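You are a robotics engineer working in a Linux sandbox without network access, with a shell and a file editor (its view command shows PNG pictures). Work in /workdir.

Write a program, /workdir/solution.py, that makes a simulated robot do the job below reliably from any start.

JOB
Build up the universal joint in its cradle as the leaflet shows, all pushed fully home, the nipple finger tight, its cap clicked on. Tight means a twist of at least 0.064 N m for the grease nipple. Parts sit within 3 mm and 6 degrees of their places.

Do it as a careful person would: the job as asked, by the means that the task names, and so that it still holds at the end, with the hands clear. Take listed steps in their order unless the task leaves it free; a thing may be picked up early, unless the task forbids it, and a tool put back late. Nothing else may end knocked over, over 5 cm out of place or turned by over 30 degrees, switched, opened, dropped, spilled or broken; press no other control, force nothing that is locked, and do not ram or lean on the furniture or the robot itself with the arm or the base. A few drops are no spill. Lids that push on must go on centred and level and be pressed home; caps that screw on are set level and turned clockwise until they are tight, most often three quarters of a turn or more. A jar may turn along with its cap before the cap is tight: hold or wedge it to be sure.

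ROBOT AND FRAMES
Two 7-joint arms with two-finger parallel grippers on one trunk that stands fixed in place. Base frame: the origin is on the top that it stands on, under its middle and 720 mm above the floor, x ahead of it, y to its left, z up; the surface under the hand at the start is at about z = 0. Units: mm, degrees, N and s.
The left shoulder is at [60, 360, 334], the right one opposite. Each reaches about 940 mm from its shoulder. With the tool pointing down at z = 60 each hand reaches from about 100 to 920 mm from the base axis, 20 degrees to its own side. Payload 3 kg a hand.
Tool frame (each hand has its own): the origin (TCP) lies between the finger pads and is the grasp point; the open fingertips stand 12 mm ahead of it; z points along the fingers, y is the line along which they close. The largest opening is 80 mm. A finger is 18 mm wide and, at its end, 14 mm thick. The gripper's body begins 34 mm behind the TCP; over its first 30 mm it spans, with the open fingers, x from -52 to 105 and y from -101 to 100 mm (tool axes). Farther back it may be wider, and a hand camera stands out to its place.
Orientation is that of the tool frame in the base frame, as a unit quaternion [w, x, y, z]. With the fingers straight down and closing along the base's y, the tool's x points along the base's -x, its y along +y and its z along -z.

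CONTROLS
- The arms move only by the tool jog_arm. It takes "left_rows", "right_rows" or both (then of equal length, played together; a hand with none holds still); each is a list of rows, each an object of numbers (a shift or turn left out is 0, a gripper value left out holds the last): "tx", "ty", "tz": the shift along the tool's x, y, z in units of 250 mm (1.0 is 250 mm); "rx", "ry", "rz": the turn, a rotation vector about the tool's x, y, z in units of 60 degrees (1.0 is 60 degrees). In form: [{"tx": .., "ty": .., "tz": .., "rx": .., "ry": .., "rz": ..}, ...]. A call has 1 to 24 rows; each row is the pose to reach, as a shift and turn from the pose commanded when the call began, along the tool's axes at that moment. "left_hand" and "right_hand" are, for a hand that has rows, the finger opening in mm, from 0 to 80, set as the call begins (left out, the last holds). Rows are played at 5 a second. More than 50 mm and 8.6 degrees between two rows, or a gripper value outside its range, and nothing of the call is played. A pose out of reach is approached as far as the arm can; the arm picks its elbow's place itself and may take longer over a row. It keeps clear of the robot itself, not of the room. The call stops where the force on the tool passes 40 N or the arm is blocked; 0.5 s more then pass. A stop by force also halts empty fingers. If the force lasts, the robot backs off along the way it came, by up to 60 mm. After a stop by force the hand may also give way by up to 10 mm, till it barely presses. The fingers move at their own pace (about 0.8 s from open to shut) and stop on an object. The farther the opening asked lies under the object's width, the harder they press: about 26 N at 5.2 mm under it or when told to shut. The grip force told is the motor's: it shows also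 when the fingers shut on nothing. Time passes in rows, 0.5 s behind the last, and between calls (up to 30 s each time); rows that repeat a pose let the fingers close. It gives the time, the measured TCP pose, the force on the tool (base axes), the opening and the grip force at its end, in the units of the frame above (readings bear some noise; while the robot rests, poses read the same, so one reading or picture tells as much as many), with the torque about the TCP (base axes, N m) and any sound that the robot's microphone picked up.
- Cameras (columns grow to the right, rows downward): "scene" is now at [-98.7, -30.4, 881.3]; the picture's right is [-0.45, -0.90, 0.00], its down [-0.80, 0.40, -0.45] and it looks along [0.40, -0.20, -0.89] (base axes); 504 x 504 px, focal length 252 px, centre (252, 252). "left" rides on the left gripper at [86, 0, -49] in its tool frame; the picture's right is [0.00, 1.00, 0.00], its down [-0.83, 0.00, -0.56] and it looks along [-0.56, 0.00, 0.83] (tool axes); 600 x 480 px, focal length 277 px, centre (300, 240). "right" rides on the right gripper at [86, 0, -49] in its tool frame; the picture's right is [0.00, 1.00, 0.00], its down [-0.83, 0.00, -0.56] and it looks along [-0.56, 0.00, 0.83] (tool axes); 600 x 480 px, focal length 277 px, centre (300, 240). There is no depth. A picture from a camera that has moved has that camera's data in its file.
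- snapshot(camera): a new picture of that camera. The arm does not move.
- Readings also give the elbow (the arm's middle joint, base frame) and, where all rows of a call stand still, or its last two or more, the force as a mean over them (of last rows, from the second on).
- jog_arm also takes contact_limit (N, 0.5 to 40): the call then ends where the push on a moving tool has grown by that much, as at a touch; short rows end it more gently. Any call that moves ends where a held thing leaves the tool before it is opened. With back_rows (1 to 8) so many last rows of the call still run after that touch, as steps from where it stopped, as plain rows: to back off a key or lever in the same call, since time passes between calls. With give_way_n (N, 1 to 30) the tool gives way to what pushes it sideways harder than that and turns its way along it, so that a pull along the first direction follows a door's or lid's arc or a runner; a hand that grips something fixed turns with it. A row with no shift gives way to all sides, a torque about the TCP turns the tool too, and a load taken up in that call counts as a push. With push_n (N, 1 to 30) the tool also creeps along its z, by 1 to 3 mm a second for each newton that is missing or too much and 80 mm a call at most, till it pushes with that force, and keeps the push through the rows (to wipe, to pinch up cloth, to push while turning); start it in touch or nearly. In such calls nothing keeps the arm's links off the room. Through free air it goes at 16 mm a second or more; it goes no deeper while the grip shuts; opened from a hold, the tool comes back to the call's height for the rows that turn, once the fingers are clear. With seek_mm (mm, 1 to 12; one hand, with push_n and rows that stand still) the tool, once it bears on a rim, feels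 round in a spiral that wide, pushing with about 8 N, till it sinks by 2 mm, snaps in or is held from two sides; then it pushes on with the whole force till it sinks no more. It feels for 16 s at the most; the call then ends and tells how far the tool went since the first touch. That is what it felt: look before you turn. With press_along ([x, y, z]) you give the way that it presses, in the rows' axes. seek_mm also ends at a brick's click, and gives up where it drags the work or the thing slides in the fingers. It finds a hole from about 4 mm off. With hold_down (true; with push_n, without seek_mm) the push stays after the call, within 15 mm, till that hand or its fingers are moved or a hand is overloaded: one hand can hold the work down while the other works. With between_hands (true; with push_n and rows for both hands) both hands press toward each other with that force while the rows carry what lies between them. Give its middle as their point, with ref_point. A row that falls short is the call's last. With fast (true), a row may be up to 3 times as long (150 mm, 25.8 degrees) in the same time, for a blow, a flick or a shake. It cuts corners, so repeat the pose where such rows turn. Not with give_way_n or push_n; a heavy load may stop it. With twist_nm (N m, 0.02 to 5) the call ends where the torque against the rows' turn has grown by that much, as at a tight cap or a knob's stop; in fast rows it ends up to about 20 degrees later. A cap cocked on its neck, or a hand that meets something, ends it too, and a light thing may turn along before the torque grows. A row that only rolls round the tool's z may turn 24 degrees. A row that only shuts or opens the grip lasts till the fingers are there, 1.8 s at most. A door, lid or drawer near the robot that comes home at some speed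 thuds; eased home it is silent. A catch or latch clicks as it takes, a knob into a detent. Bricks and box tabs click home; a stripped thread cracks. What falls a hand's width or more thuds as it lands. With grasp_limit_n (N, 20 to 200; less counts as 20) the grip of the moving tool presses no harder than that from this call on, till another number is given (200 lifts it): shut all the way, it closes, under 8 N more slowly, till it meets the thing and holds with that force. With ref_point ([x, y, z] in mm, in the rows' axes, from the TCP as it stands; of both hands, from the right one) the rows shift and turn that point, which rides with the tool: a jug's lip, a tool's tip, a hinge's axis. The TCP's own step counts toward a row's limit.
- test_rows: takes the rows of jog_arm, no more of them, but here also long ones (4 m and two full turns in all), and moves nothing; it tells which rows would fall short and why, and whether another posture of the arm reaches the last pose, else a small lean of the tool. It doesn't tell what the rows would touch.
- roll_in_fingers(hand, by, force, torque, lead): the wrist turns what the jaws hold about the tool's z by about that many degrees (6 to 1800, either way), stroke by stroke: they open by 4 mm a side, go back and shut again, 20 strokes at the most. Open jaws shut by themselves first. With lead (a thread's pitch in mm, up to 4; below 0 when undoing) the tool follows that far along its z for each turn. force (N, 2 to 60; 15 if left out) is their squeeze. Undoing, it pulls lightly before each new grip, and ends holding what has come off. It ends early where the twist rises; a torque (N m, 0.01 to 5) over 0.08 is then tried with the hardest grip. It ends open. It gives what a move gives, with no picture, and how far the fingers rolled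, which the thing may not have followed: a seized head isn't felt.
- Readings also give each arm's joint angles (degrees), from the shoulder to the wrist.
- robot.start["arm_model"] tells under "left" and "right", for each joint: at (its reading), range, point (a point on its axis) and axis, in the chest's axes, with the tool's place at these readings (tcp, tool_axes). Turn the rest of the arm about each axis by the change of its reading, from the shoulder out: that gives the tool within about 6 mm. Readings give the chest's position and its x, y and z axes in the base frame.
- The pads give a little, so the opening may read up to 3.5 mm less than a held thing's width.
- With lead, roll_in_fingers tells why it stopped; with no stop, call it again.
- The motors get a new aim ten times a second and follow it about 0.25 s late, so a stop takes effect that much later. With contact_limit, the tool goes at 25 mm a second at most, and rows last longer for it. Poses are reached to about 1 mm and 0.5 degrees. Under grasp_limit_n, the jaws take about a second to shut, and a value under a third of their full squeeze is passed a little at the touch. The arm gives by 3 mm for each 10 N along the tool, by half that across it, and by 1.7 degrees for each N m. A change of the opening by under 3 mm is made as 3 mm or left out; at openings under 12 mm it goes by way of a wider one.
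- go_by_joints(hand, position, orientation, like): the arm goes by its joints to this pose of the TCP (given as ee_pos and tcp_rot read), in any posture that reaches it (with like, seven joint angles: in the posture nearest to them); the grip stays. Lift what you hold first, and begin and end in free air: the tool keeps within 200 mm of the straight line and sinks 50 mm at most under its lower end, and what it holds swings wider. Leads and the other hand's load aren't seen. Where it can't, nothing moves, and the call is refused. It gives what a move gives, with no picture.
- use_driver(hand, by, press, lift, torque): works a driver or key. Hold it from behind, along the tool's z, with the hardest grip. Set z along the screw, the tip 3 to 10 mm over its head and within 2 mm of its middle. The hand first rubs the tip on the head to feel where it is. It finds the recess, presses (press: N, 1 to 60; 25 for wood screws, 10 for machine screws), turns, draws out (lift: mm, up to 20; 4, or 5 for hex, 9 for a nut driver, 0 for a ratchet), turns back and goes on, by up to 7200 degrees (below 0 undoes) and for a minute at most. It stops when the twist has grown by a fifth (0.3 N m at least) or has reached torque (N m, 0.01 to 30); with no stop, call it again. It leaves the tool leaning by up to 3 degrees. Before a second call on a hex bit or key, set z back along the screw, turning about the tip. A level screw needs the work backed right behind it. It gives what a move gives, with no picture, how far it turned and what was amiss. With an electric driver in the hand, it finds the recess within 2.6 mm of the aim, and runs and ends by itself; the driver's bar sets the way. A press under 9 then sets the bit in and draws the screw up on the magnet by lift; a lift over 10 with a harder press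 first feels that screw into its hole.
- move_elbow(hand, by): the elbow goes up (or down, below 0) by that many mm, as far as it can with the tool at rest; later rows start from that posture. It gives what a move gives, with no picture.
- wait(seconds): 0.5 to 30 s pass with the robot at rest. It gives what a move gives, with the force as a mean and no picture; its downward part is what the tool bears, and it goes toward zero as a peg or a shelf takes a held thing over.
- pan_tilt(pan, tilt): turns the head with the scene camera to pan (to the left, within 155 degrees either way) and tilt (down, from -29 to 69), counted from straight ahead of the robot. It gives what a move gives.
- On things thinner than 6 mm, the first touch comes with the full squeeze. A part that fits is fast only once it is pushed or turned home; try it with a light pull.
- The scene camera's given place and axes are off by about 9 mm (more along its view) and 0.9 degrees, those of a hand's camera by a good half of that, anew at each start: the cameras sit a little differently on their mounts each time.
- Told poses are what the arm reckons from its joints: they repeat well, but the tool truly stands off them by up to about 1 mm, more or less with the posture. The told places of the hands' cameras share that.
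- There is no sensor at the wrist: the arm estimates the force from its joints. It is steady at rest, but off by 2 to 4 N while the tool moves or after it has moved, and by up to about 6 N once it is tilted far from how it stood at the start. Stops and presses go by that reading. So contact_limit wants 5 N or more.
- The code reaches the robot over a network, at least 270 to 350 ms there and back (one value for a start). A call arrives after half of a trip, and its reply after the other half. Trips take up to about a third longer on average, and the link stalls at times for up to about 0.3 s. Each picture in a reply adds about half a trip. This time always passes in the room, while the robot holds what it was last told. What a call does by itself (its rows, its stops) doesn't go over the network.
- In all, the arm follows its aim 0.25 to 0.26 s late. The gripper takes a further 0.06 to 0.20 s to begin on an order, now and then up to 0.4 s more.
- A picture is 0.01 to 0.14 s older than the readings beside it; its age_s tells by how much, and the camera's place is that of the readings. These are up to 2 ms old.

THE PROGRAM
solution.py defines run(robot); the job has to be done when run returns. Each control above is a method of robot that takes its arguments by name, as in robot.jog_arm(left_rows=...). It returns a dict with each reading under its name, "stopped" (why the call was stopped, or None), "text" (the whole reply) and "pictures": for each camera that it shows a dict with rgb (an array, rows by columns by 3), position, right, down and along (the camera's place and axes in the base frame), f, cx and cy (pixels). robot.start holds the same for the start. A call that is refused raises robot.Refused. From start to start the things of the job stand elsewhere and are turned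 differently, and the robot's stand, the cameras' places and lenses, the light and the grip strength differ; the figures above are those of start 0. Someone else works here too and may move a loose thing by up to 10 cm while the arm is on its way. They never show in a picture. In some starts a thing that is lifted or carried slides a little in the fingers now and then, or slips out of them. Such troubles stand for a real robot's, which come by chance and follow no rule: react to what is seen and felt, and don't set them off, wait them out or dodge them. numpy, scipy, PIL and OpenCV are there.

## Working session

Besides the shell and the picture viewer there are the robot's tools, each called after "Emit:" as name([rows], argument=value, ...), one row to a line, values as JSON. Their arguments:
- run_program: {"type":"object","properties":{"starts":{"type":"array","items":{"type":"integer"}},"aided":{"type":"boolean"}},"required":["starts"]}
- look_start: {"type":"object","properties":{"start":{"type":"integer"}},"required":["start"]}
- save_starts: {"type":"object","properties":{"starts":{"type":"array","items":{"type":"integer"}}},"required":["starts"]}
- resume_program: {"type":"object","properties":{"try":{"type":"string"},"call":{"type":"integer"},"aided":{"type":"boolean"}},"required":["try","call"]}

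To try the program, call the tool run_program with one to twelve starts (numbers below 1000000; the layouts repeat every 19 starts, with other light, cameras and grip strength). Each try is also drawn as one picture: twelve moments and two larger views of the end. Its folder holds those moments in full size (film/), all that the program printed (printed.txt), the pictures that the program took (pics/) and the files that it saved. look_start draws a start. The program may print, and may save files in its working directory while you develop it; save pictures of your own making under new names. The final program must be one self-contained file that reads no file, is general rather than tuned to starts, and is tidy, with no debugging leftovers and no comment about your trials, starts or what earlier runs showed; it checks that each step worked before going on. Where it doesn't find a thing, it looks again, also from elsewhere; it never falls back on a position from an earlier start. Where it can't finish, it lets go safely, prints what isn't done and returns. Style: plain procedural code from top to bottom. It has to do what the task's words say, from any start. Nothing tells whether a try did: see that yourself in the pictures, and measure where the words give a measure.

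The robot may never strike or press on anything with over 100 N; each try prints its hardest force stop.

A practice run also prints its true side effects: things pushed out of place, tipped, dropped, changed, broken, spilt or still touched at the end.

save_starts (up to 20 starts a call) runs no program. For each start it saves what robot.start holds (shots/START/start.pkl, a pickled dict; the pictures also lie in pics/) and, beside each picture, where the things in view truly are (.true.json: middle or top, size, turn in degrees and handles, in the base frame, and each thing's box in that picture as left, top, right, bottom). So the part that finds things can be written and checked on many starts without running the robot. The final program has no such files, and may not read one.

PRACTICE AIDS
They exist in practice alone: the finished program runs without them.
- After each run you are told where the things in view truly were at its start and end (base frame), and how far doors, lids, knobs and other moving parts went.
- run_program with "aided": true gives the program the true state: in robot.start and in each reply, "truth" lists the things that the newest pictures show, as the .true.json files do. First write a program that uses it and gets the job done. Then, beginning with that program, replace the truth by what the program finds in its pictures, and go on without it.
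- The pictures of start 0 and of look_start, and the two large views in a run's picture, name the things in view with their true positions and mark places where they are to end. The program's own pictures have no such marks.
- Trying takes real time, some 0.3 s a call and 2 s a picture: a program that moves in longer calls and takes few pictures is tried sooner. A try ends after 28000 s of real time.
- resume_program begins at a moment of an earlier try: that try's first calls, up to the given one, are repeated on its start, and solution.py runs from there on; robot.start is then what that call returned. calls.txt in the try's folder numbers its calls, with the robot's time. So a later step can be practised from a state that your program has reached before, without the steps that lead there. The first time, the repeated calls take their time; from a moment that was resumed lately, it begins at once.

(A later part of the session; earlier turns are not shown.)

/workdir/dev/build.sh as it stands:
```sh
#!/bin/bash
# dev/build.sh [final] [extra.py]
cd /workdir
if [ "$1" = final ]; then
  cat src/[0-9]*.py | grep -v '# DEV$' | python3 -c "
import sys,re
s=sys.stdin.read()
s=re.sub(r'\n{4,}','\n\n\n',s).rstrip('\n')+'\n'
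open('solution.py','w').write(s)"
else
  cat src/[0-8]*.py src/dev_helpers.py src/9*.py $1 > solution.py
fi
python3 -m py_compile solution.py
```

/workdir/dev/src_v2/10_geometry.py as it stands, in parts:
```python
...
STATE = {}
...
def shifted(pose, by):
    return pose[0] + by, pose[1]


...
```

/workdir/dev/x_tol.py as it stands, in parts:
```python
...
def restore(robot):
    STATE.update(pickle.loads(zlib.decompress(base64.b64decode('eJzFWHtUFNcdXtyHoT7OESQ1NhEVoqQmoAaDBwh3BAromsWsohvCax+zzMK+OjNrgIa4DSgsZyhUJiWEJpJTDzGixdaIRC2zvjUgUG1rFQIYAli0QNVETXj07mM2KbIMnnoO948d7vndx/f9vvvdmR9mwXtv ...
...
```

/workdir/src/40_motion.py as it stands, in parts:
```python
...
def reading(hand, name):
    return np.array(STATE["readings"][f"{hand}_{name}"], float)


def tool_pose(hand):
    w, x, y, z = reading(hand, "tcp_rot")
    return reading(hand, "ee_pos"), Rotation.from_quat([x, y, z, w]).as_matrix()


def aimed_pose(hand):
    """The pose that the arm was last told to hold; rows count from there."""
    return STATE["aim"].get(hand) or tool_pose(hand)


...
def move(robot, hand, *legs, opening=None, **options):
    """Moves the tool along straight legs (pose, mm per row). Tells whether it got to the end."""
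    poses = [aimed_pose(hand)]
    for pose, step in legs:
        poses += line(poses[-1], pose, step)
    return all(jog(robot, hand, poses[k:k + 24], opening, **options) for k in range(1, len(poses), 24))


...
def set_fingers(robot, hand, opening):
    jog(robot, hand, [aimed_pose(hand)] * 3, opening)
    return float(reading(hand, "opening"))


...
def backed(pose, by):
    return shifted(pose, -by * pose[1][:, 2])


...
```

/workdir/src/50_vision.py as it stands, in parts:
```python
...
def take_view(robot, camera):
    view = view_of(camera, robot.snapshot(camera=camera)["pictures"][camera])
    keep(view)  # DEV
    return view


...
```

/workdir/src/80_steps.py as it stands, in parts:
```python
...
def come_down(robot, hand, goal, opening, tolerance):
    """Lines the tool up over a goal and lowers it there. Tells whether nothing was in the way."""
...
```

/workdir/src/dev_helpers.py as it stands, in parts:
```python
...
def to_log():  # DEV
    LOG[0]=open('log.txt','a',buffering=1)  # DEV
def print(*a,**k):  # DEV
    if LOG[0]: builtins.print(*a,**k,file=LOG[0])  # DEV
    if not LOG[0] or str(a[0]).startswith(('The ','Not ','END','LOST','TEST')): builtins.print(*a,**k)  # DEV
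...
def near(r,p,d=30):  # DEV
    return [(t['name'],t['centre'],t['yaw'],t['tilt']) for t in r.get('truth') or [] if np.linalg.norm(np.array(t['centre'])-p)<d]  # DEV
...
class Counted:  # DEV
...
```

```bash
cd /workdir; cat src/80_steps.py src/90_run.py src/dev_helpers.py; cat dev/x_drop.py; cat dev/lg.sh
```

```text
# ---------------------------------------------------------------- the steps

def withdraw(robot, hand, opening=None):
    """Backs the tool out along its fingers, first opening them if asked."""
    here = aimed_pose(hand)
    waiting = [] if opening is None else [(here, 1)] * 4
    move(robot, hand, *waiting, (backed(here, 22), 8), (backed(here, 60), 20), opening=opening)


def come_down(robot, hand, goal, opening, tolerance):
    """Lines the tool up over a goal and lowers it there. Tells whether nothing was in the way."""
    above = backed(goal, min(30, length(goal[0] - aimed_pose(hand)[0])))
    there = (move(robot, hand, (above, 5), (backed(goal, 6), 5), (goal, 2), opening=opening, contact_limit=8)
             and settle(robot, hand, tolerance))
    if not there:
        withdraw(robot, hand)
    return there


def feel_along(robot, hand, start, end):
    """Moves a held part from start to end in small circles that die away, so that it finds its way on or in."""
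    offsets = circle(1, 4) @ upright(unit(end[0] - start[0])).T
    shares = np.arange(1, 25) / 24
    radii = np.interp((1 - shares) * length(end[0] - start[0]), (1.5, 3), (0, 1.5))
    poses = [shifted(start, (end[0] - start[0]) * shares[k] + offsets[k % 4] * radii[k]) for k in range(24)]
    return jog(robot, hand, poses, contact_limit=10)


def tip_height(pose):
    """How far the fingertips are over the ground."""
    corners = place(pose, [(side * PAD_HALF_WIDTH, 0, FINGERTIP) for side in (-1, 1)])
    return (corners - on_ground(corners))[:, 2].min()


def pick_up(robot, part):
    """Takes a part from where it rests or hangs, in a grip that suits its next seat."""
    kind = part["kind"]
    axis, options = plan_carry(part)
    print('   plan', axis, len(options), round(best_merit(options), 2))  # DEV
    hand, stroke = begin_best(robot, options)
    if hand is None:
        return
    stroke = [compose(inverse(pose_of(part)), pose) for pose in stroke]
    opening, _, width = openings(kind, stroke[1])
    view = take_view(robot, hand)
    if not (check_seat(view, part) if part["on"] == "cross" else measure_resting(view, part)):
        note_lost(part)
        return
    _, grasp, free, away = (compose(pose_of(part), pose) for pose in stroke)
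    low = tip_height(grasp) < 1.8
    if not come_down(robot, hand, shifted(grasp, Z * 3 * low), opening, 0.9 if is_pinch(stroke[1]) else 1.4):
        note_lost(part)
        return
    if low:
        move(robot, hand, (shifted(grasp, -Z * 4), 0.6), contact_limit=6)
        note_pose(part, "kit", shifted(pose_of(part), -Z * tip_height(tool_pose(hand))))
    # A seal that is held across is squeezed only a little, so that it stays round.
    squeezed = kind == "seal" and not is_pinch(stroke[1])
    if abs(set_fingers(robot, hand, width - SQUEEZE if squeezed else 0) - width + 1) > 2.5 + squeezed:
        withdraw(robot, hand, opening)
        note_lost(part)
        return
    note_pose(part, hand, pose_of(part))
    part.update(pose=(part["pose"][0] * [1, 0, 1], part["pose"][1]), seat=axis, home=False)
    part["taken at"] = part["pose"][0]
    move(robot, hand, (free, 7), (away, 20))


def seating_pose(part, distance):
    """The tool pose, turned as little as can be, that puts a held part on the line of its seat."""
    centre, axes = seat(part["seat"], distance)
    tool = aimed_pose(part["on"])[1]
    tool = swing(tool @ part["pose"][1][:, 2], axes[:, 2]) @ tool
    return centre - tool @ part["pose"][0], tool


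def slide_on(robot, part):
    """Moves a held part in along its seat. Rings, and cups that would not go on, feel their way over the end."""
    hand, kind = part["on"], part["kind"]
    start, end = (seating_pose(part, distance) for distance in (CLEAR[kind], TAKEN_TO[kind]))
    if kind in RINGS or kind == "cup" and part["misses"]:
        near, over = (seating_pose(part, JOURNAL_END + HALF[kind] + by) for by in (0.5, -10))
        if not (move(robot, hand, (start, 2), (near, 2), contact_limit=8) and feel_along(robot, hand, near, over)):
            return
        start = over
    move(robot, hand, (start, 2), (end, max(0.9, length(end[0] - start[0]) / 20)), contact_limit=16 if kind == "cap" else 8)


def put_back(robot, part):
    """Sets a held part down, in a holder if it can."""
    hand, kind, grip = part["on"], part["kind"], inverse(part["pose"])
    stroke = begin_best(robot, place_options(hand, part, None, grip))[1]
    if stroke and come_down(robot, hand, shifted(stroke[1], Z * 11), None, 1.2) and part["on"] == hand:
        feel_along(robot, hand, aimed_pose(hand), shifted(stroke[1], -Z * 3))
        note_pose(part, "kit", compose(shifted(stroke[1], -Z * 3), inverse(grip)))
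        if all(length(part["pose"][0] - centre) > 3 for centre in HOLDERS[kind]):
            note_lost(part)
        withdraw(robot, hand, openings(kind, grip)[1])


def holds_well(view, part, cover=()):
    """Measures a held part. Tells whether it is still gripped well enough to be fitted."""
    seen = measure_held(view, part, cover)
    return not is_pinch(inverse(part["pose"])) or seen and length(part["pose"][0] - part["taken at"]) < 4


def put_on(robot, part):
    """Takes a held part to its seat, slides or presses it on and lets go."""
    hand, kind, grip = part["on"], part["kind"], inverse(part["pose"])
    for axis in [part["seat"]] + seats_for(part)[1:]:
        if axis is None or begin_best(robot, place_options(hand, part, axis, grip))[0] or part["on"] != hand:
            break
    part["seat"] = axis
    if axis is None or part["on"] != hand:
        return
    view = take_view(robot, hand)
    if not holds_well(view, part):
        part["seat"] = None
        return
    if not measure_cross(view):
        find_cross_again(robot, [hand])
        return
    if not come_down(robot, hand, seating_pose(part, CLEAR[kind]), None, 1.2) or part["on"] != hand:
        return
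    view = take_view(robot, hand)
    measure_cross(view)
    well_held = holds_well(view, part, moved(cross_model() + CROSS_BODY, STATE["cross"]))
    STATE["heard"] = ""
    start = seating_pose(part, CLEAR[kind])
    if well_held:
        slide_on(robot, part)
    distance = distance_out(pose_of(part), axis)
    print('   taken to', distance.round(2), STATE["heard"])  # DEV
    if part["on"] == hand and distance > ENGAGED[kind]:
        move(robot, hand, (start, 4))
        withdraw(robot, hand)
        part["misses"] += 1
        if part["misses"] % 2 == 0 or not well_held:
            part["seat"] = None
        return
    if part["on"] == hand:
        note_pose(part, "cross", seat(axis, distance))
        part["fast"] = "snap" in STATE["heard"]
    withdraw(robot, hand, openings(kind, grip)[1])
    if part["on"] == "cross":
        check_seat(take_view(robot, hand), part)


def at_goal(part):
    return part["on"] == "cross" and np.array_equal(part["seat"], part["goal"])


def check_seat(view, part, span=5):
    """Measures how far out a part sits, and notes whether it is home. Tells whether it was seen."""
    kind = part["kind"]
    measure_cross(view)
    expected = distance_out(pose_of(part), part["seat"])
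    seen = measure_seated(view, part, max(expected - span, HOME[kind] - 1.5), max(expected, HOME[kind]) + span)
    part["home"] = (seen and distance_out(pose_of(part), part["seat"]) < HOME[kind] + 1.3
                    and at_goal(part) and (part["fast"] or not part["seat"][2]))
    if not seen:
        note_lost(part)
    return seen


def line_up_push(robot, kind, axis, outer, inner, opening, without):
    """Brings the fingers down in front of a seat. Gives the hand and its pose in the frame of the seat."""
    strokes = [stroke for push in pushes_for(kind) for stroke in seat_strokes(axis, push, outer, inner)]
    hand, stroke = begin_best(robot, [option for hand in HANDS for option in ranked(hand, strokes, [opening], without)])
    if hand is not None:
        push = compose(inverse(seat(axis, outer)), stroke[1])
        if not measure_cross(take_view(robot, hand)):
            find_cross_again(robot, HANDS)
        elif come_down(robot, hand, compose(seat(axis, outer), push), opening, 1.2):
            return hand, push
    return None, None


def push_home(robot, part):
    """Pushes a part that hangs on its seat as far as it goes."""
    kind, axis = part["kind"], part["seat"]
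    outer = max(distance_out(pose_of(part), axis) + 6, 0 if axis[2] else JOURNAL_END - 4)
    hand, push = line_up_push(robot, kind, axis, outer, HOME[kind], PUSH_OPENING[kind], [part])
    if hand is None:
        return
    near, end = (compose(seat(axis, HOME[kind] + by), push) for by in (2, -7 if kind == "cap" else -2.3))
    move(robot, hand, (near, 2), (end, 0.8), contact_limit=18 if kind == "cap" else 8)
    distance = distance_out(compose(tool_pose(hand), inverse(push)), axis)
    print('   pushed to', distance.round(2), reading(hand, "wrist_force"))  # DEV
    note_pose(part, "cross", seat(axis, distance))
    part["fast"] = True
    clear = compose(seat(axis, distance + 4), push)
    move(robot, hand, (clear, 3), (backed(clear, 22), 8), (backed(clear, 60), 20))
    check_seat(take_view(robot, hand), part)


def slide_kit(robot, axis, by):
    """Slides the kit away from the end of a journal, with open fingers that bear on the two journals across it."""
    touch = JOURNAL_RADIUS - HALF["seal"]
    for _ in range(3):
        hand, push = line_up_push(robot, "seal", axis, touch + 6, touch + 1, 76, [])
        if hand is not None:
            distance = touch + 6
            for _ in range(3):
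                missing = distance + by + 2 - touch
                if missing > 2:
                    ahead = shifted(aimed_pose(hand), -STATE["cross"][1] @ axis * missing)
                    move(robot, hand, (ahead, 3), contact_limit=32)
                    distance = distance_out(compose(tool_pose(hand), inverse(push)), axis)
            clear = compose(seat(axis, distance + 6), push)
            move(robot, hand, (clear, 3), (backed(clear, 60), 15))
            for name in ("kit", "cross"):
                STATE[name] = compose(STATE[name], (axis * (distance + 2 - touch), np.eye(3)))
            find_cross_again(robot, HANDS)
            return


def make_room(robot):
    """Slides the kit by less than 5 cm if it stands so near the base of an arm that a journal is hard to reach."""
    centre, axes = STATE["cross"]
    facing = min(JOURNALS, key=lambda axis: axes[0] @ axis)
    part = STATE["parts"][0]
    if all(best_merit(place_options(hand, part, facing, grip)) < 0.5 for hand in HANDS for grip in grips_for("seal")):
        slide_kit(robot, facing, 36)
        slide_kit(robot, max(JOURNALS, key=lambda axis: centre[1] * axes[1] @ axis), 28)


def screw_in(robot, part):
    """Turns the nipple, which stands in its hole, until it is finger tight."""
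    distance, opening = distance_out(pose_of(part), Z), WIDTH["nipple"] + 13
    strokes = seat_strokes(Z, grips_for("nipple")[0], distance + 15, distance)
    strokes = [stroke[:3] + [spun(stroke[2], angle) for angle in (-50, 0, 50, 0)] + stroke[3:] for stroke in strokes]
    hand, stroke = begin_best(robot, [option for hand in HANDS
                                      for option in ranked(hand, strokes, [opening], [part])])
    if hand is None:
        return
    grip = compose(inverse(seat(Z, distance)), stroke[2])
    if not (check_seat(take_view(robot, hand), part)
            and come_down(robot, hand, compose(pose_of(part), grip), opening, 0.8)):
        return
    take_view(robot, hand)  # DEV
    for _ in range(4):
        reply = robot.roll_in_fingers(hand=hand, by=720, force=15, torque=0.1, lead=1.5)
        note_reply(hand, reply)
        debug('roll', hand, reply)  # DEV
        if reply["stopped"]:
            break
    part["fast"] = "torque asked" in str(reply["stopped"])
    note_pose(part, "cross", seat(Z, distance_out(compose(tool_pose(hand), inverse(grip)), Z)))
    withdraw(robot, hand)
    check_seat(take_view(robot, hand), part)


def install(robot, part):
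    """Brings a part home on its seat from wherever it is. Tells whether that worked."""
    STATE["tried"] = []
    for _ in range(20):
        print('STEP', part["kind"], part["goal"], part["seat"], part["on"], STATE["readings"]["t"], 'calls', CALLS[0])  # DEV
        if part["on"] is None:
            if not search_part(robot, part):
                return dev_skip(robot, part)  # DEV
                return False
        elif part["on"] in HANDS:
            (put_back if part["seat"] is None else put_on)(robot, part)
        elif not at_goal(part):
            pick_up(robot, part)
        elif part["kind"] == "nipple":
            screw_in(robot, part)
        else:
            push_home(robot, part)
        if part["home"]:
            return True
    return False


def inspect(robot):
    """Looks at the whole cross, and measures the outermost part on each journal."""
    outermost = {tuple(part["seat"]): part for part in parts_on("cross") if not part["seat"][2]}
    for view in look_from_above(robot, HANDS, [(STATE["cross"][0], 190)]):
        for part in outermost.values():
            check_seat(view, part, 25)


def finish(robot, parts):
    """Works on these parts until a look at the cross shows that they are all home. Gives one that is not, or None."""
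    for _ in range(4):
        for part in parts:
            if not part["home"] and not install(robot, part):
                return part
        inspect(robot)
        if all(part["home"] for part in parts):
            break
    return next((part for part in parts if not part["home"]), None)


def take_stock(start):
    STATE.update(readings=start, aim={}, heard="", tried=[], parts=list_parts())
    STATE["mount"] = {"scene": (np.zeros(3), np.eye(3)), "left": NOMINAL_MOUNT, "right": NOMINAL_MOUNT}
    STATE["shoulder"], STATE["told offset"] = {}, {}
    for hand in HANDS:
        STATE["shoulder"][hand] = np.add(start["chest position"], start["arm_model"][hand]["point"][0])
        told_tool = compose(told_camera(start["pictures"][hand]), inverse(NOMINAL_MOUNT))
        STATE["told offset"][hand] = told_tool[0] - reading(hand, "ee_pos")


def build_joint(robot):
    """Does the steps of the leaflet in their order. Gives what could not be done, or None."""
    overviews = find_kit(robot)
    if not overviews:
        return "the kit was not found, so nothing is fitted"
    measure_kit(overviews)
    score, (centre, _) = max((found for view in overviews for found in spot(view, "cap", 70)), key=lambda found: found[0])
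    print('cap', score, centre)  # DEV
    if score > 0.65:
        note_pose(STATE["parts"][-1], "kit", (centre, np.eye(3)))
    make_room(robot)
    due = []
    for kind in HOME:
        parts = [part for part in STATE["parts"] if part["kind"] == kind]
        for part, axis in zip(share_out(parts), JOURNALS) if len(parts) > 1 else [(parts[0], Z)]:
            part["goal"] = axis
            due.append(part)
        if kind == "cap":
            note_lost(parts[0])  # It stands loose, so it is looked for anew.
        due = dev_filter(due)  # DEV
        failed = finish(robot, due)
        if failed:
            return f"a {failed['kind']} could not be fitted, and the steps after it are left undone"
    return None


def run(robot):
    robot = Counted(robot); to_log()  # DEV
    take_stock(robot.start)
    undone = build_joint(robot)
    for part in parts_on(*HANDS):
        put_back(robot, part)
    for hand in HANDS:
        park(robot, hand)
    print(f"Not finished: {undone}." if undone else "The universal joint is built up.")
    print('END', STATE["readings"]["t"], 'calls', CALLS[0])  # DEV
import pickle, time, builtins  # DEV
LOG=[None]  # DEV
def to_log():  # DEV
    LOG[0]=open('log.txt','a',buffering=1)  # DEV
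def print(*a,**k):  # DEV
    if LOG[0]: builtins.print(*a,**k,file=LOG[0])  # DEV
    if not LOG[0] or str(a[0]).startswith(('The ','Not ','END','LOST','TEST')): builtins.print(*a,**k)  # DEV
STD=('stopped','text','t','chest position','chest axes','head pan, tilt','truth','pictures','taken','stops so far')  # DEV
VERBOSE=[1]  # DEV
def debug(tag,hand,r,aim=None,joints=None):  # DEV
    ex={k:v for k,v in r.items() if k not in STD and not k.startswith('left_') and not k.startswith('right_') and 'joints allow' not in k and not k.startswith('stopped in')}  # DEV
    e='' if aim is None else (tool_pose(hand)[0]-aim[0]).round(1).tolist()+[round(float(length(turn_vector(tool_pose(hand)[1]@aim[1].T))),1)]  # DEV
    if VERBOSE[0] or ex or r['stopped']:  # DEV
        print('  ',tag,hand[0],r['t'],r[hand+'_ee_pos'],'e',e,'F',r[hand+'_wrist_force'],'op',r[hand+'_opening'],r[hand+'_grip_force'],'J',[round(v) for v in r[hand+'_joint angles']],'' if joints is None else int(abs(np.array(r[hand+'_joint angles'])-joints).max()),ex or '',(r['stopped'] or '')[:70])  # DEV
def snap(robot,h,name):  # DEV
    r=robot.snapshot(camera=h)  # DEV
    pickle.dump((r['pictures'][h],{k:v for k,v in STATE['readings'].items() if k!='pictures'},r.get('truth')),open(name+'.pkl','wb'))  # DEV
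    return r  # DEV
def near(r,p,d=30):  # DEV
    return [(t['name'],t['centre'],t['yaw'],t['tilt']) for t in r.get('truth') or [] if np.linalg.norm(np.array(t['centre'])-p)<d]  # DEV
KEPT=[0]  # DEV
def keep(view):  # DEV
    KEPT[0]+=1; view['n']=KEPT[0]  # DEV
    v={k:x for k,x in view.items()}; v['image']=np.clip(view['image']+.5,0,255).astype(np.uint8)  # DEV
    st={k:x for k,x in STATE.items() if k!='readings'}; st['readings']={k:x for k,x in STATE['readings'].items() if k not in ('pictures','truth')}  # DEV
    pickle.dump((v,st),open(f'v{KEPT[0]:03d}.pkl','wb'))  # DEV
def shown(view,tubes,cover=()):  # DEV
    P=outline(view,tubes,cover)[0]  # DEV
    if 'n' in view and len(P):  # DEV
        with open('marks.pkl','ab') as f: pickle.dump((view['n'],project(view,P)),f)  # DEV
CALLS=[0]  # DEV
class Counted:  # DEV
    def __init__(s,r): s.r=r; s.start=r.start; s.Refused=r.Refused  # DEV
    def __getattr__(s,n):  # DEV
        def f(**k):  # DEV
            CALLS[0]+=1; return getattr(s.r,n)(**k)  # DEV
        return f  # DEV
def dev_filter(due): return due  # DEV
def dev_skip(robot, part):  # DEV
    print('LOST', part["kind"], part["goal"], STATE["readings"]["t"])  # DEV
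    for t in robot.snapshot(camera='scene').get('truth') or []:  # DEV
        if part["kind"].split()[-1] in t['name']: print('      ', t['name'], t['centre'], t.get('yaw'), t.get('tilt'))  # DEV
    part.update(home=True, on=None)  # DEV
    return True  # DEV

def drop(robot, part, x, y, height, roll=0, pitch=0, yaw=None):
    """takes the part and lets it fall, its middle this high over the board, tool rolled/pitched"""
    pick_up(robot, part)
    hand = part["on"]
    if hand not in HANDS: print('TEST no pick'); return
    centre = place(STATE["kit"], (x, y, BOARD_TOP + height))
    strokes = []
    for a in range(0, 360, 30) if yaw is None else [yaw]:
        R = about(Z, a) @ DOWN @ about(X, roll) @ about(Y, pitch)
        end = (centre - R @ part["pose"][0], R); strokes.append([shifted(end, Z * 40), end])
    stroke = begin_best(robot, ranked(hand, strokes, [45], [part]))[1]
    if stroke and part["on"] == hand: move(robot, hand, (stroke[1], 8))
    if part["on"] == hand:
        note_lost(part)
        set_fingers(robot, hand, 60); withdraw(robot, hand)
    robot.wait(seconds=2)
    print('TEST dropped', part["kind"], centre.round(), [(t['centre'], t.get('yaw'), t.get('tilt')) for t in robot.snapshot(camera='scene').get('truth') or [] if part["kind"].split()[-1] in t['name'] and t['centre'][2] < 60 and not any(length(np.array(t['centre'])-pose_of(p)[0])<6 for p in parts_on('kit') if p["kind"]==part["kind"])])

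def prepare(robot):
    take_stock(robot.start)
    overviews = find_kit(robot); measure_kit(overviews)
    score, (centre, _) = max((found for view in overviews for found in spot(view, "cap", 70)), key=lambda found: found[0])
    note_pose(STATE["parts"][-1], "kit", (centre, np.eye(3)))
    make_room(robot)

def trial(robot, k, goal, *a, **kw):
    part = STATE["parts"][k]; part["goal"] = goal; t = STATE["readings"]["t"]
    if a: drop(robot, part, *a, **kw)
    ok = install(robot, part)
    print('TEST', part["kind"], ok and part["on"], round(STATE["readings"]["t"] - t))
#!/bin/bash
# lg.sh RUNDIR from to
f=/workdir/runs/$1/log.txt; [ -f $f ] || f=/workdir/runs/$1/printed.txt
sed -n "$2,$3p" $f | grep -v '^   goq . [0-9.]* .*[0-9]  $' | sed -e 's/J \[[^]]*\]//' -e 's/stopped in row/ROW/' -e 's/(left hand)//; s/(right hand)//; s/the force on the tool changed.*/FORCE/; s/  */ /g; s/, / /g' | cut -c1-${4:-190}
```

```bash
cd /workdir; cat dev/x.py | tail -22; grep -n "STEP\|TEST" runs/026_start19/log.txt | head -30; cat dev/embed.py; ls runs/026_start19 | head -20
```

```text
        set_fingers(robot, hand, 60); withdraw(robot, hand)
    robot.wait(seconds=2)
    print('TEST dropped', part["kind"], centre.round(), [(t['centre'], t.get('yaw'), t.get('tilt')) for t in robot.snapshot(camera='scene').get('truth') or [] if part["kind"].split()[-1] in t['name'] and t['centre'][2] < 60 and not any(length(np.array(t['centre'])-pose_of(p)[0])<6 for p in parts_on('kit') if p["kind"]==part["kind"])])

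def prepare(robot):
    take_stock(robot.start)
    overviews = find_kit(robot); measure_kit(overviews)
    score, (centre, _) = max((found for view in overviews for found in spot(view, "cap", 70)), key=lambda found: found[0])
    note_pose(STATE["parts"][-1], "kit", (centre, np.eye(3)))
    make_room(robot)

def trial(robot, k, goal, *a, **kw):
    part = STATE["parts"][k]; part["goal"] = goal; t = STATE["readings"]["t"]
    if a: drop(robot, part, *a, **kw)
    ok = install(robot, part)
    print('TEST', part["kind"], ok and part["on"], round(STATE["readings"]["t"] - t))
def run(robot):
    robot = Counted(robot); to_log(); prepare(robot)
    trial(robot, 0, JOURNALS[1], 110, 60, 45, roll=40)
    trial(robot, 4, JOURNALS[1], 110, 60, 45, roll=40)
    for hand in HANDS: park(robot, hand)
    print('END', STATE["readings"]["t"])
40:TEST dropped dust ring [ 391. -127.   61.] [([390.0, -113.0, 18.0], 14.0, 0)]
41:STEP dust ring [0. 1. 0.] [0. 1. 0.] None 69.0 calls 40
59:STEP dust ring [0. 1. 0.] [0. 1. 0.] kit 97.5 calls 55
68:STEP dust ring [0. 1. 0.] [0. 1. 0.] left 124.5 calls 62
87:STEP dust ring [0. 1. 0.] [0. 1. 0.] cross 152.1 calls 76
100:TEST dust ring cross 135
115:TEST dropped seal [ 391. -126.   61.] [([393.0, -113.0, 18.0], 40.0, 0)]
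116:STEP seal [0. 1. 0.] [0. 1. 0.] None 196.4 calls 101
134:STEP seal [0. 1. 0.] [0. 1. 0.] kit 223.1 calls 116
143:STEP seal [0. 1. 0.] [0. 1. 0.] left 250.6 calls 123
162:STEP seal [0. 1. 0.] [0. 1. 0.] None 277.9 calls 137
209:STEP seal [0. 1. 0.] [0. 1. 0.] kit 377.2 calls 180
218:STEP seal [0. 1. 0.] [0. 1. 0.] right 403.7 calls 187
236:STEP seal [0. 1. 0.] [0. 1. 0.] None 429.0 calls 200
280:STEP seal [0. 1. 0.] [0. 1. 0.] kit 524.2 calls 240
289:STEP seal [0. 1. 0.] [0. 1. 0.] right 552.8 calls 247
306:STEP seal [0. 1. 0.] [0. 1. 0.] None 577.4 calls 259
350:STEP seal [0. 1. 0.] [0. 1. 0.] kit 667.7 calls 299
359:STEP seal [0. 1. 0.] [0. 1. 0.] right 693.4 calls 306
376:STEP seal [0. 1. 0.] [0. 1. 0.] None 715.6 calls 318
419:STEP seal [0. 1. 0.] [0. 1. 0.] kit 805.0 calls 357
428:STEP seal [0. 1. 0.] [0. 1. 0.] right 831.7 calls 364
444:STEP seal [0. 1. 0.] [0. 1. 0.] None 853.9 calls 375
494:STEP seal [0. 1. 0.] [0. 1. 0.] kit 957.6 calls 421
503:STEP seal [0. 1. 0.] [0. 1. 0.] left 988.2 calls 428
520:STEP seal [0. 1. 0.] [0. 1. 0.] None 1011.4 calls 440
567:STEP seal [0. 1. 0.] [0. 1. 0.] kit 1110.3 calls 483
576:TEST seal False 964
# embed.py file.pkl : prints code that restores STATE from a kept view
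import sys,pickle,base64,zlib
v,st=pickle.load(open(sys.argv[1],'rb'))
st={k:x for k,x in st.items() if k!='readings'}
print("import base64,zlib\ndef restore(robot):\n    STATE.update(pickle.loads(zlib.decompress(base64.b64decode(%r)))); STATE['readings']=robot.start"%base64.b64encode(zlib.compress(pickle.dumps(st))).decode())
calls.txt
film
film.png
log.txt
marks.pkl
pics
printed.txt
solution.py
v001.pkl
v002.pkl
v003.pkl
v004.pkl
v005.pkl
v006.pkl
v007.pkl
v008.pkl
v009.pkl
v010.pkl
v011.pkl
v012.pkl
```

```bash
cd /workdir; dev/lg.sh 026_start19 116 165 220; sed -n 112,126p runs/026_start19/calls.txt | cut -c1-200
```

```text
STEP seal [0. 1. 0.] [0. 1. 0.] None 196.4 calls 101
 begin left merit 0.92 at [ 323.1 -127.9 298.3] z [-0.28 -0.48 -0.83] x [-0.41 -0.72 0.56]
 kit [ 281.45 -186.38 94.59] [-0.01 -0.01 -0.16] [0.81]
 begin left merit 0.92 at [ 319.1 -135.4 188.3] z [-0.28 -0.48 -0.83] x [-0.41 -0.72 0.56]
 jog l 215.2 [319.0 -135.8 188.1] e [-0.1 -0.4 -0.2 0.3] F [0.4 -0.3 -0.3] op 79.9 0.1 
 cross v22 [ 280.56 -186.93 93.82] [ 0.01 -0.01 0.08] 0.83
 seated v22 seal [0. 1. 0.] 39.49 tilt 0.0 support 0.33 contrast -0.01
 begin left merit 0.91 at [ 486.1 -107. 129.1] z [-0.28 -0.48 -0.83] x [-0.41 -0.72 0.56]
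 jog l 220.3 [486.0 -107.5 129.2] e [-0.1 -0.5 0.1 0.3] F [0.7 -1.2 0.4] op 79.9 0.0 
 jog l 223.1 [433.1 -10.9 129.3] e [-0.6 -0.6 0.2 0.3] F [1.7 -0.9 -1.5] op 79.9 0.1 
 loose seal [ 393.5 -113.3 17.7] [-0.02 -0.06 1. ]
 support 0.82 contrast 0.94
 support 0.74 contrast 0.97
 examined [ 391. -127. 26.] [23 24] True [('rubber seal' [393.0 -113.0 18.0] 40.0 0)]
STEP seal [0. 1. 0.] [0. 1. 0.] kit 223.1 calls 116
 plan [0. 1. 0.] 55 0.7
 begin left merit 0.63 at [ 394.8 -111.9 31. ] z [-0.48 -0.48 -0.73] x [-0.52 -0.52 0.68]
 resting v25 seal [ 393.25 -113.32 18.54] [-0.25 -0.06 -0.05] [-0. -0. 1.] support 0.53 contrast 0.98
 jog l 243.8 [393.9 -111.8 34.5] e [-0.6 0.2 0.5 0.3] F [1.9 -0.7 -1.5] op 47.9 0.0 
 jog l 246.7 [394.8 -112.4 30.4] e [0.3 -0.4 3.4 0.3] F [2.5 -0.3 -0.5] op 47.9 0.0 ROW 11 : FORCE
 jog l 248.5 [394.7 -112.5 30.4] e [-0.1 -0.1 0.0 0.0] F [2.2 -0.6 -1.5] op 32.3 0.6 
 jog l 250.6 [420.3 -85.1 91.3] e [-0.5 0.5 -0.1 0.4] F [1.2 0.1 -1.1] op 32.0 0.1 
STEP seal [0. 1. 0.] [0. 1. 0.] left 250.6 calls 123
 begin left merit 0.51 at [ 281.2 -103.9 95.3] z [-0.34 -0.73 -0.59] x [-0.37 0.68 -0.63]
 held v26 seal [ 1.37 -0.01 0.2 ] [ 0. -0.1 0. ] 0.1
 cross v26 [ 280.75 -185.7 93.97] [ 0. -0.05 0.29] 0.85
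 jog l 264.5 [281.0 -102.3 95.1] e [-0.1 0.4 -0.3 0.3] F [2.4 0.4 -0.3] op 32.0 0.1 
 cross v27 [ 281.08 -185.23 93.68] [-0.04 0.02 0.44] 0.77
 held v27 seal [ 1.73 -0.07 3.99] [-0. -5.4 -0. ] SLID 0.53
 jog l 267.4 [284.2 -103.7 99.5] e [0.3 0.8 -0.1 0.2] F [1.3 0.8 -1.4] op 32.0 0.1 
 jog l 273.1 [284.4 -114.7 99.0] e [0.4 0.3 -0.6 0.2] F [1.7 -0.3 -2.0] op 32.0 0.0 
 jog l 274.3 [284.4 -114.7 99.1] e [0.4 0.0 -0.5 0.2] F [1.7 -0.4 -2.0] op 32.0 0.0 
 taken to 57.35 
 jog l 277.9 [306.7 -74.7 138.9] e [0.6 0.1 0.3 0.2] F [1.6 -1.0 -1.9] op 43.9 0.0 
 cross v28 [ 280.93 -185.43 94.63] [-0.04 -0.04 0.21] 0.86
 seated v28 seal [0. 1. 0.] 53.1 tilt 0.1 support 0.61 contrast 0.04
STEP seal [0. 1. 0.] [0. 1. 0.] None 277.9 calls 137
 begin right merit 0.97 at [ 338.4 -149.6 301.6] z [-0.48 -0.28 -0.83] x [-0.72 -0.41 0.56]
112 220.3 s jog_arm
113 220.7 s snapshot
114 223.1 s jog_arm
115 223.4 s snapshot
116 234.6 s snapshot
117 239.2 s go_by_joints
118 239.5 s test_rows
119 239.8 s snapshot
120 243.8 s jog_arm
121 246.7 s jog_arm
122 248.5 s jog_arm
123 250.6 s jog_arm
124 253.2 s go_by_joints
125 254.8 s go_by_joints
126 256.7 s go_by_joints
```

```bash
cd /workdir; python3 dev/embed.py runs/026_start19/v025.pkl > dev/x.py; cat >> dev/x.py <<'EOF'

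def run(robot):
    robot = Counted(robot); restore(robot); to_log()
    part = STATE["parts"][4]; hand = "left"
    STATE["aim"] = {}
    top = tool_pose(hand)
    grasp = backed(top, -60)
    for opening in (30.5, 28.5, 26, 22):
        come_down(robot, hand, shifted(grasp, Z * 3), 47.5, 1.4)
        move(robot, hand, (shifted(grasp, -Z * 4), 0.6), contact_limit=6)
        low = aimed_pose(hand)
        set_fingers(robot, hand, opening)
        move(robot, hand, (shifted(low, Z * 20), 7))
        robot.wait(seconds=3)
        v = take_view(robot, hand)
        r = robot.snapshot(camera=hand)
        print('TEST', opening, reading(hand, "opening"), reading(hand, "grip_force"), tool_pose(hand)[0], near(r, tool_pose(hand)[0], 50))
        move(robot, hand, (shifted(low, Z * 1), 3), contact_limit=8)
        set_fingers(robot, hand, 47.5)
        move(robot, hand, (top, 10))
        print('TEST after', near(robot.snapshot(camera=hand), grasp[0], 50))
EOF
dev/build.sh dev/x.py
```

```text
(no output)
```

Emit:
resume_program(try="026_start19", call=119, aided=true)

```text
start 19: the program ran to its end; ended at 325 s after 44 calls; force stops 0; side effects: none; picture: runs/027_start19/film.png
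truly, at the start (base frame, mm): dust ring middle [205.0, -37.0, 33.0], turned -90.0 degrees; rubber seal middle [205.0, 43.0, 33.0], turned -90.0 degrees; needle cup middle [215.0, -335.0, 34.0], turned -90.0 degrees; rubber seal middle [263.0, 43.0, 33.0], turned -90.0 degrees; needle cup middle [215.0, -415.0, 34.0], turned -90.0 degrees; dust ring middle [321.0, -37.0, 33.0], turned -90.0 degrees; rubber seal middle [321.0, 43.0, 33.0], turned -90.0 degrees; needle cup middle [300.0, -335.0, 34.0], turned -90.0 degrees; dust ring middle [379.0, -37.0, 33.0], turned -90.0 degrees; needle cup middle [300.0, -415.0, 34.0], turned -90.0 degrees; grease nipple middle [385.0, -336.0, 33.0], turned -90.0 degrees; dust cap middle [422.0, -434.0, 22.0], turned 57.0 degrees; leaflet middle [773.0, 29.0, 133.0], turned -94.0 degrees; lorry joint cross middle [280.0, -186.0, 94.0], turned -90.0 degrees; pebble middle [605.0, 34.0, 4.0], turned -71.0 degrees; pebble middle [600.0, -27.0, 5.0], turned 53.0 degrees
truly, at the end (base frame, mm): dust ring middle [205.0, -37.0, 33.0], turned -90.0 degrees; rubber seal middle [205.0, 43.0, 33.0], turned -90.0 degrees; needle cup middle [215.0, -335.0, 34.0], turned -90.0 degrees; dust ring middle [263.0, -37.0, 33.0], turned -90.0 degrees; rubber seal middle [263.0, 43.0, 33.0], turned -90.0 degrees; needle cup middle [215.0, -415.0, 34.0], turned -90.0 degrees; dust ring middle [321.0, -37.0, 33.0], turned -90.0 degrees; rubber seal middle [321.0, 43.0, 33.0], turned -90.0 degrees; needle cup middle [300.0, -335.0, 34.0], turned -90.0 degrees; dust ring middle [280.0, -153.0, 94.0], turned 0.0 degrees; rubber seal middle [392.0, -112.0, 18.0], turned 35.0 degrees; needle cup middle [300.0, -415.0, 34.0], turned -90.0 degrees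; grease nipple middle [385.0, -336.0, 33.0], turned -90.0 degrees; dust cap middle [422.0, -434.0, 22.0], turned 57.0 degrees; flange nut middle [492.0, -225.0, 7.0], turned 0.0 degrees; joint board middle [300.0, -186.0, 50.0], turned -90.0 degrees
TEST 30.5 30.4 0.7 [ 394.7 -112.2   50.5] [('rubber seal', [393.0, -113.0, 38.0], 39.0, 0)]
TEST after [('rubber seal', [393.0, -113.0, 18.0], 39.0, 0)]
TEST 28.5 28.7 1.0 [ 393.8 -111.6   50.7] [('rubber seal', [392.0, -113.0, 38.0], 37.0, 1)]
TEST after [('rubber seal', [392.0, -113.0, 18.0], 37.0, 0)]
TEST 26 26.1 2.2 [ 394.1 -111.5   50.3] [('rubber seal', [392.0, -112.0, 38.0], 36.0, 0)]
TEST after [('rubber seal', [392.0, -112.0, 18.0], 36.0, 0)]
TEST 22 23.1 3.6 [ 393.8 -112.2   50.3] [('rubber seal', [392.0, -112.0, 38.0], 35.0, 0)]
TEST after [('rubber seal', [392.0, -112.0, 18.0], 35.0, 0)]
```

```bash
cd /workdir; python3 dev/show.py 027:19 2 600 1-4 zoom bare; cat runs/027_start19/log.txt | cut -c1-170 | head -30
```

```text
   jog l 243.6 [394.1, -112.4, 34.4] e [-0.2, -0.6, 0.4, 0.0] F [2.0, -0.6, -1.6] op 47.9 0.0 J [34, 39, 12, 114, 56, 44, 42]   
   jog l 246.7 [394.7, -112.1, 30.3] e [0.4, -0.3, 3.3, 0.2] F [2.1, 0.6, -0.9] op 47.9 0.1 J [34, 39, 12, 114, 56, 44, 42]   stopped in row 11 (left hand): the force on 
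   jog l 248.5 [394.5, -112.1, 30.4] e [-0.2, 0.0, 0.1, 0.2] F [1.3, 0.3, -1.1] op 30.4 0.8 J [34, 39, 12, 114, 56, 44, 42]   
   jog l 249.9 [394.7, -112.2, 50.5] e [0.0, -0.1, 0.2, 0.2] F [2.0, -1.1, -1.0] op 30.4 0.7 J [34, 37, 12, 115, 55, 45, 44]   
TEST 30.5 30.4 0.7 [ 394.7 -112.2   50.5] [('rubber seal', [393.0, -113.0, 38.0], 39.0, 0)]
   jog l 257.0 [394.8, -112.3, 30.8] e [0.1, -0.2, -0.5, 0.2] F [0.6, 0.6, -0.8] op 30.4 0.5 J [34, 39, 13, 114, 56, 44, 42]   
   jog l 258.6 [395.0, -112.3, 30.9] e [0.3, -0.2, -0.4, 0.1] F [0.8, 0.5, -0.5] op 47.2 0.0 J [34, 39, 13, 114, 56, 44, 42]   
   jog l 260.7 [423.2, -83.5, 75.6] e [0.0, -0.6, 0.6, 0.2] F [2.1, -0.8, -1.6] op 47.2 0.1 J [31, 33, 10, 116, 52, 49, 44]   
TEST after [('rubber seal', [393.0, -113.0, 18.0], 39.0, 0)]
   jog l 264.8 [394.5, -112.2, 33.6] e [0.2, -0.4, -0.4, 0.2] F [1.7, 0.7, -0.3] op 47.2 0.0 J [34, 39, 13, 114, 56, 44, 42]   
   jog l 267.9 [394.6, -111.9, 30.6] e [0.3, -0.1, 3.6, 0.2] F [1.4, 1.2, 0.7] op 47.2 0.0 J [34, 39, 13, 114, 56, 44, 42]   stopped in row 11 (left hand): the force on t
   jog l 269.7 [393.8, -111.5, 30.6] e [-0.8, 0.4, 0.0, 0.0] F [0.8, 1.1, 0.5] op 28.7 1.0 J [34, 39, 13, 114, 56, 43, 42]   
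   jog l 271.1 [393.8, -111.6, 50.7] e [-0.8, 0.3, 0.1, 0.1] F [2.0, -0.8, -2.0] op 28.7 1.0 J [34, 36, 13, 115, 55, 44, 44]   
TEST 28.5 28.7 1.0 [ 393.8 -111.6   50.7] [('rubber seal', [392.0, -113.0, 38.0], 37.0, 1)]
   jog l 278.2 [394.0, -111.7, 31.3] e [-0.6, 0.2, -0.3, 0.1] F [1.2, 0.5, -1.6] op 28.4 1.0 J [34, 39, 13, 114, 56, 43, 42]   
   jog l 280.0 [394.0, -111.7, 31.4] e [-0.6, 0.2, -0.2, 0.5] F [1.0, 0.4, -1.6] op 47.5 0.1 J [34, 39, 13, 114, 55, 44, 42]   
   jog l 282.1 [422.8, -83.2, 74.3] e [-0.4, -0.3, -0.7, 0.3] F [1.4, -0.7, -0.7] op 47.5 0.1 J [31, 34, 11, 116, 52, 50, 44]   
TEST after [('rubber seal', [392.0, -113.0, 18.0], 37.0, 0)]
   jog l 286.2 [393.4, -111.7, 33.6] e [-0.9, 0.1, -0.4, 0.5] F [2.4, 0.7, -0.7] op 47.5 0.0 J [33, 39, 13, 114, 55, 44, 43]   
   jog l 289.1 [394.6, -111.7, 30.5] e [0.3, 0.1, 3.5, 0.5] F [1.6, 0.7, -0.5] op 47.5 0.0 J [33, 40, 13, 114, 55, 44, 43]   stopped in row 10 (left hand): the force on t
   jog l 290.7 [394.6, -111.7, 30.7] e [0.0, 0.0, 0.2, 0.1] F [1.0, 0.6, -0.5] op 26.1 2.4 J [33, 40, 13, 114, 55, 44, 43]   
   jog l 292.1 [394.1, -111.5, 50.3] e [-0.5, 0.2, -0.2, 0.1] F [1.6, 0.1, -1.9] op 26.1 2.2 J [33, 37, 13, 115, 54, 45, 44]   
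TEST 26 26.1 2.2 [ 394.1 -111.5   50.3] [('rubber seal', [392.0, -112.0, 38.0], 36.0, 0)]
   jog l 299.2 [393.7, -111.6, 31.7] e [-0.9, 0.1, 0.2, 0.2] F [1.3, 0.2, -1.0] op 26.1 1.8 J [33, 39, 14, 114, 55, 44, 43]   
   jog l 300.8 [393.6, -111.5, 31.7] e [-1.0, 0.2, 0.2, 0.1] F [1.3, 0.2, -1.1] op 47.2 0.1 J [33, 39, 14, 114, 55, 44, 43]   
   jog l 302.9 [422.7, -82.4, 74.5] e [-0.5, 0.5, -0.5, 0.4] F [1.2, -0.1, -1.7] op 47.2 0.0 J [30, 33, 12, 116, 52, 48, 44]   
TEST after [('rubber seal', [392.0, -112.0, 18.0], 36.0, 0)]
   jog l 307.0 [393.1, -111.8, 34.2] e [-1.2, -0.0, 0.2, 0.3] F [2.1, 0.7, -1.1] op 47.2 0.0 J [33, 39, 14, 115, 55, 43, 42]   
   jog l 310.0 [393.2, -111.9, 30.3] e [-1.1, -0.1, 3.3, 0.5] F [2.2, 1.0, -0.5] op 47.2 0.1 J [33, 39, 14, 114, 55, 43, 42]   stopped in row 11 (left hand): the force on
   jog l 311.8 [393.1, -112.0, 30.5] e [-0.1, -0.1, 0.2, 0.0] F [1.5, 0.6, -0.4] op 23.1 3.2 J [33, 39, 14, 114, 55, 43, 42]   
```

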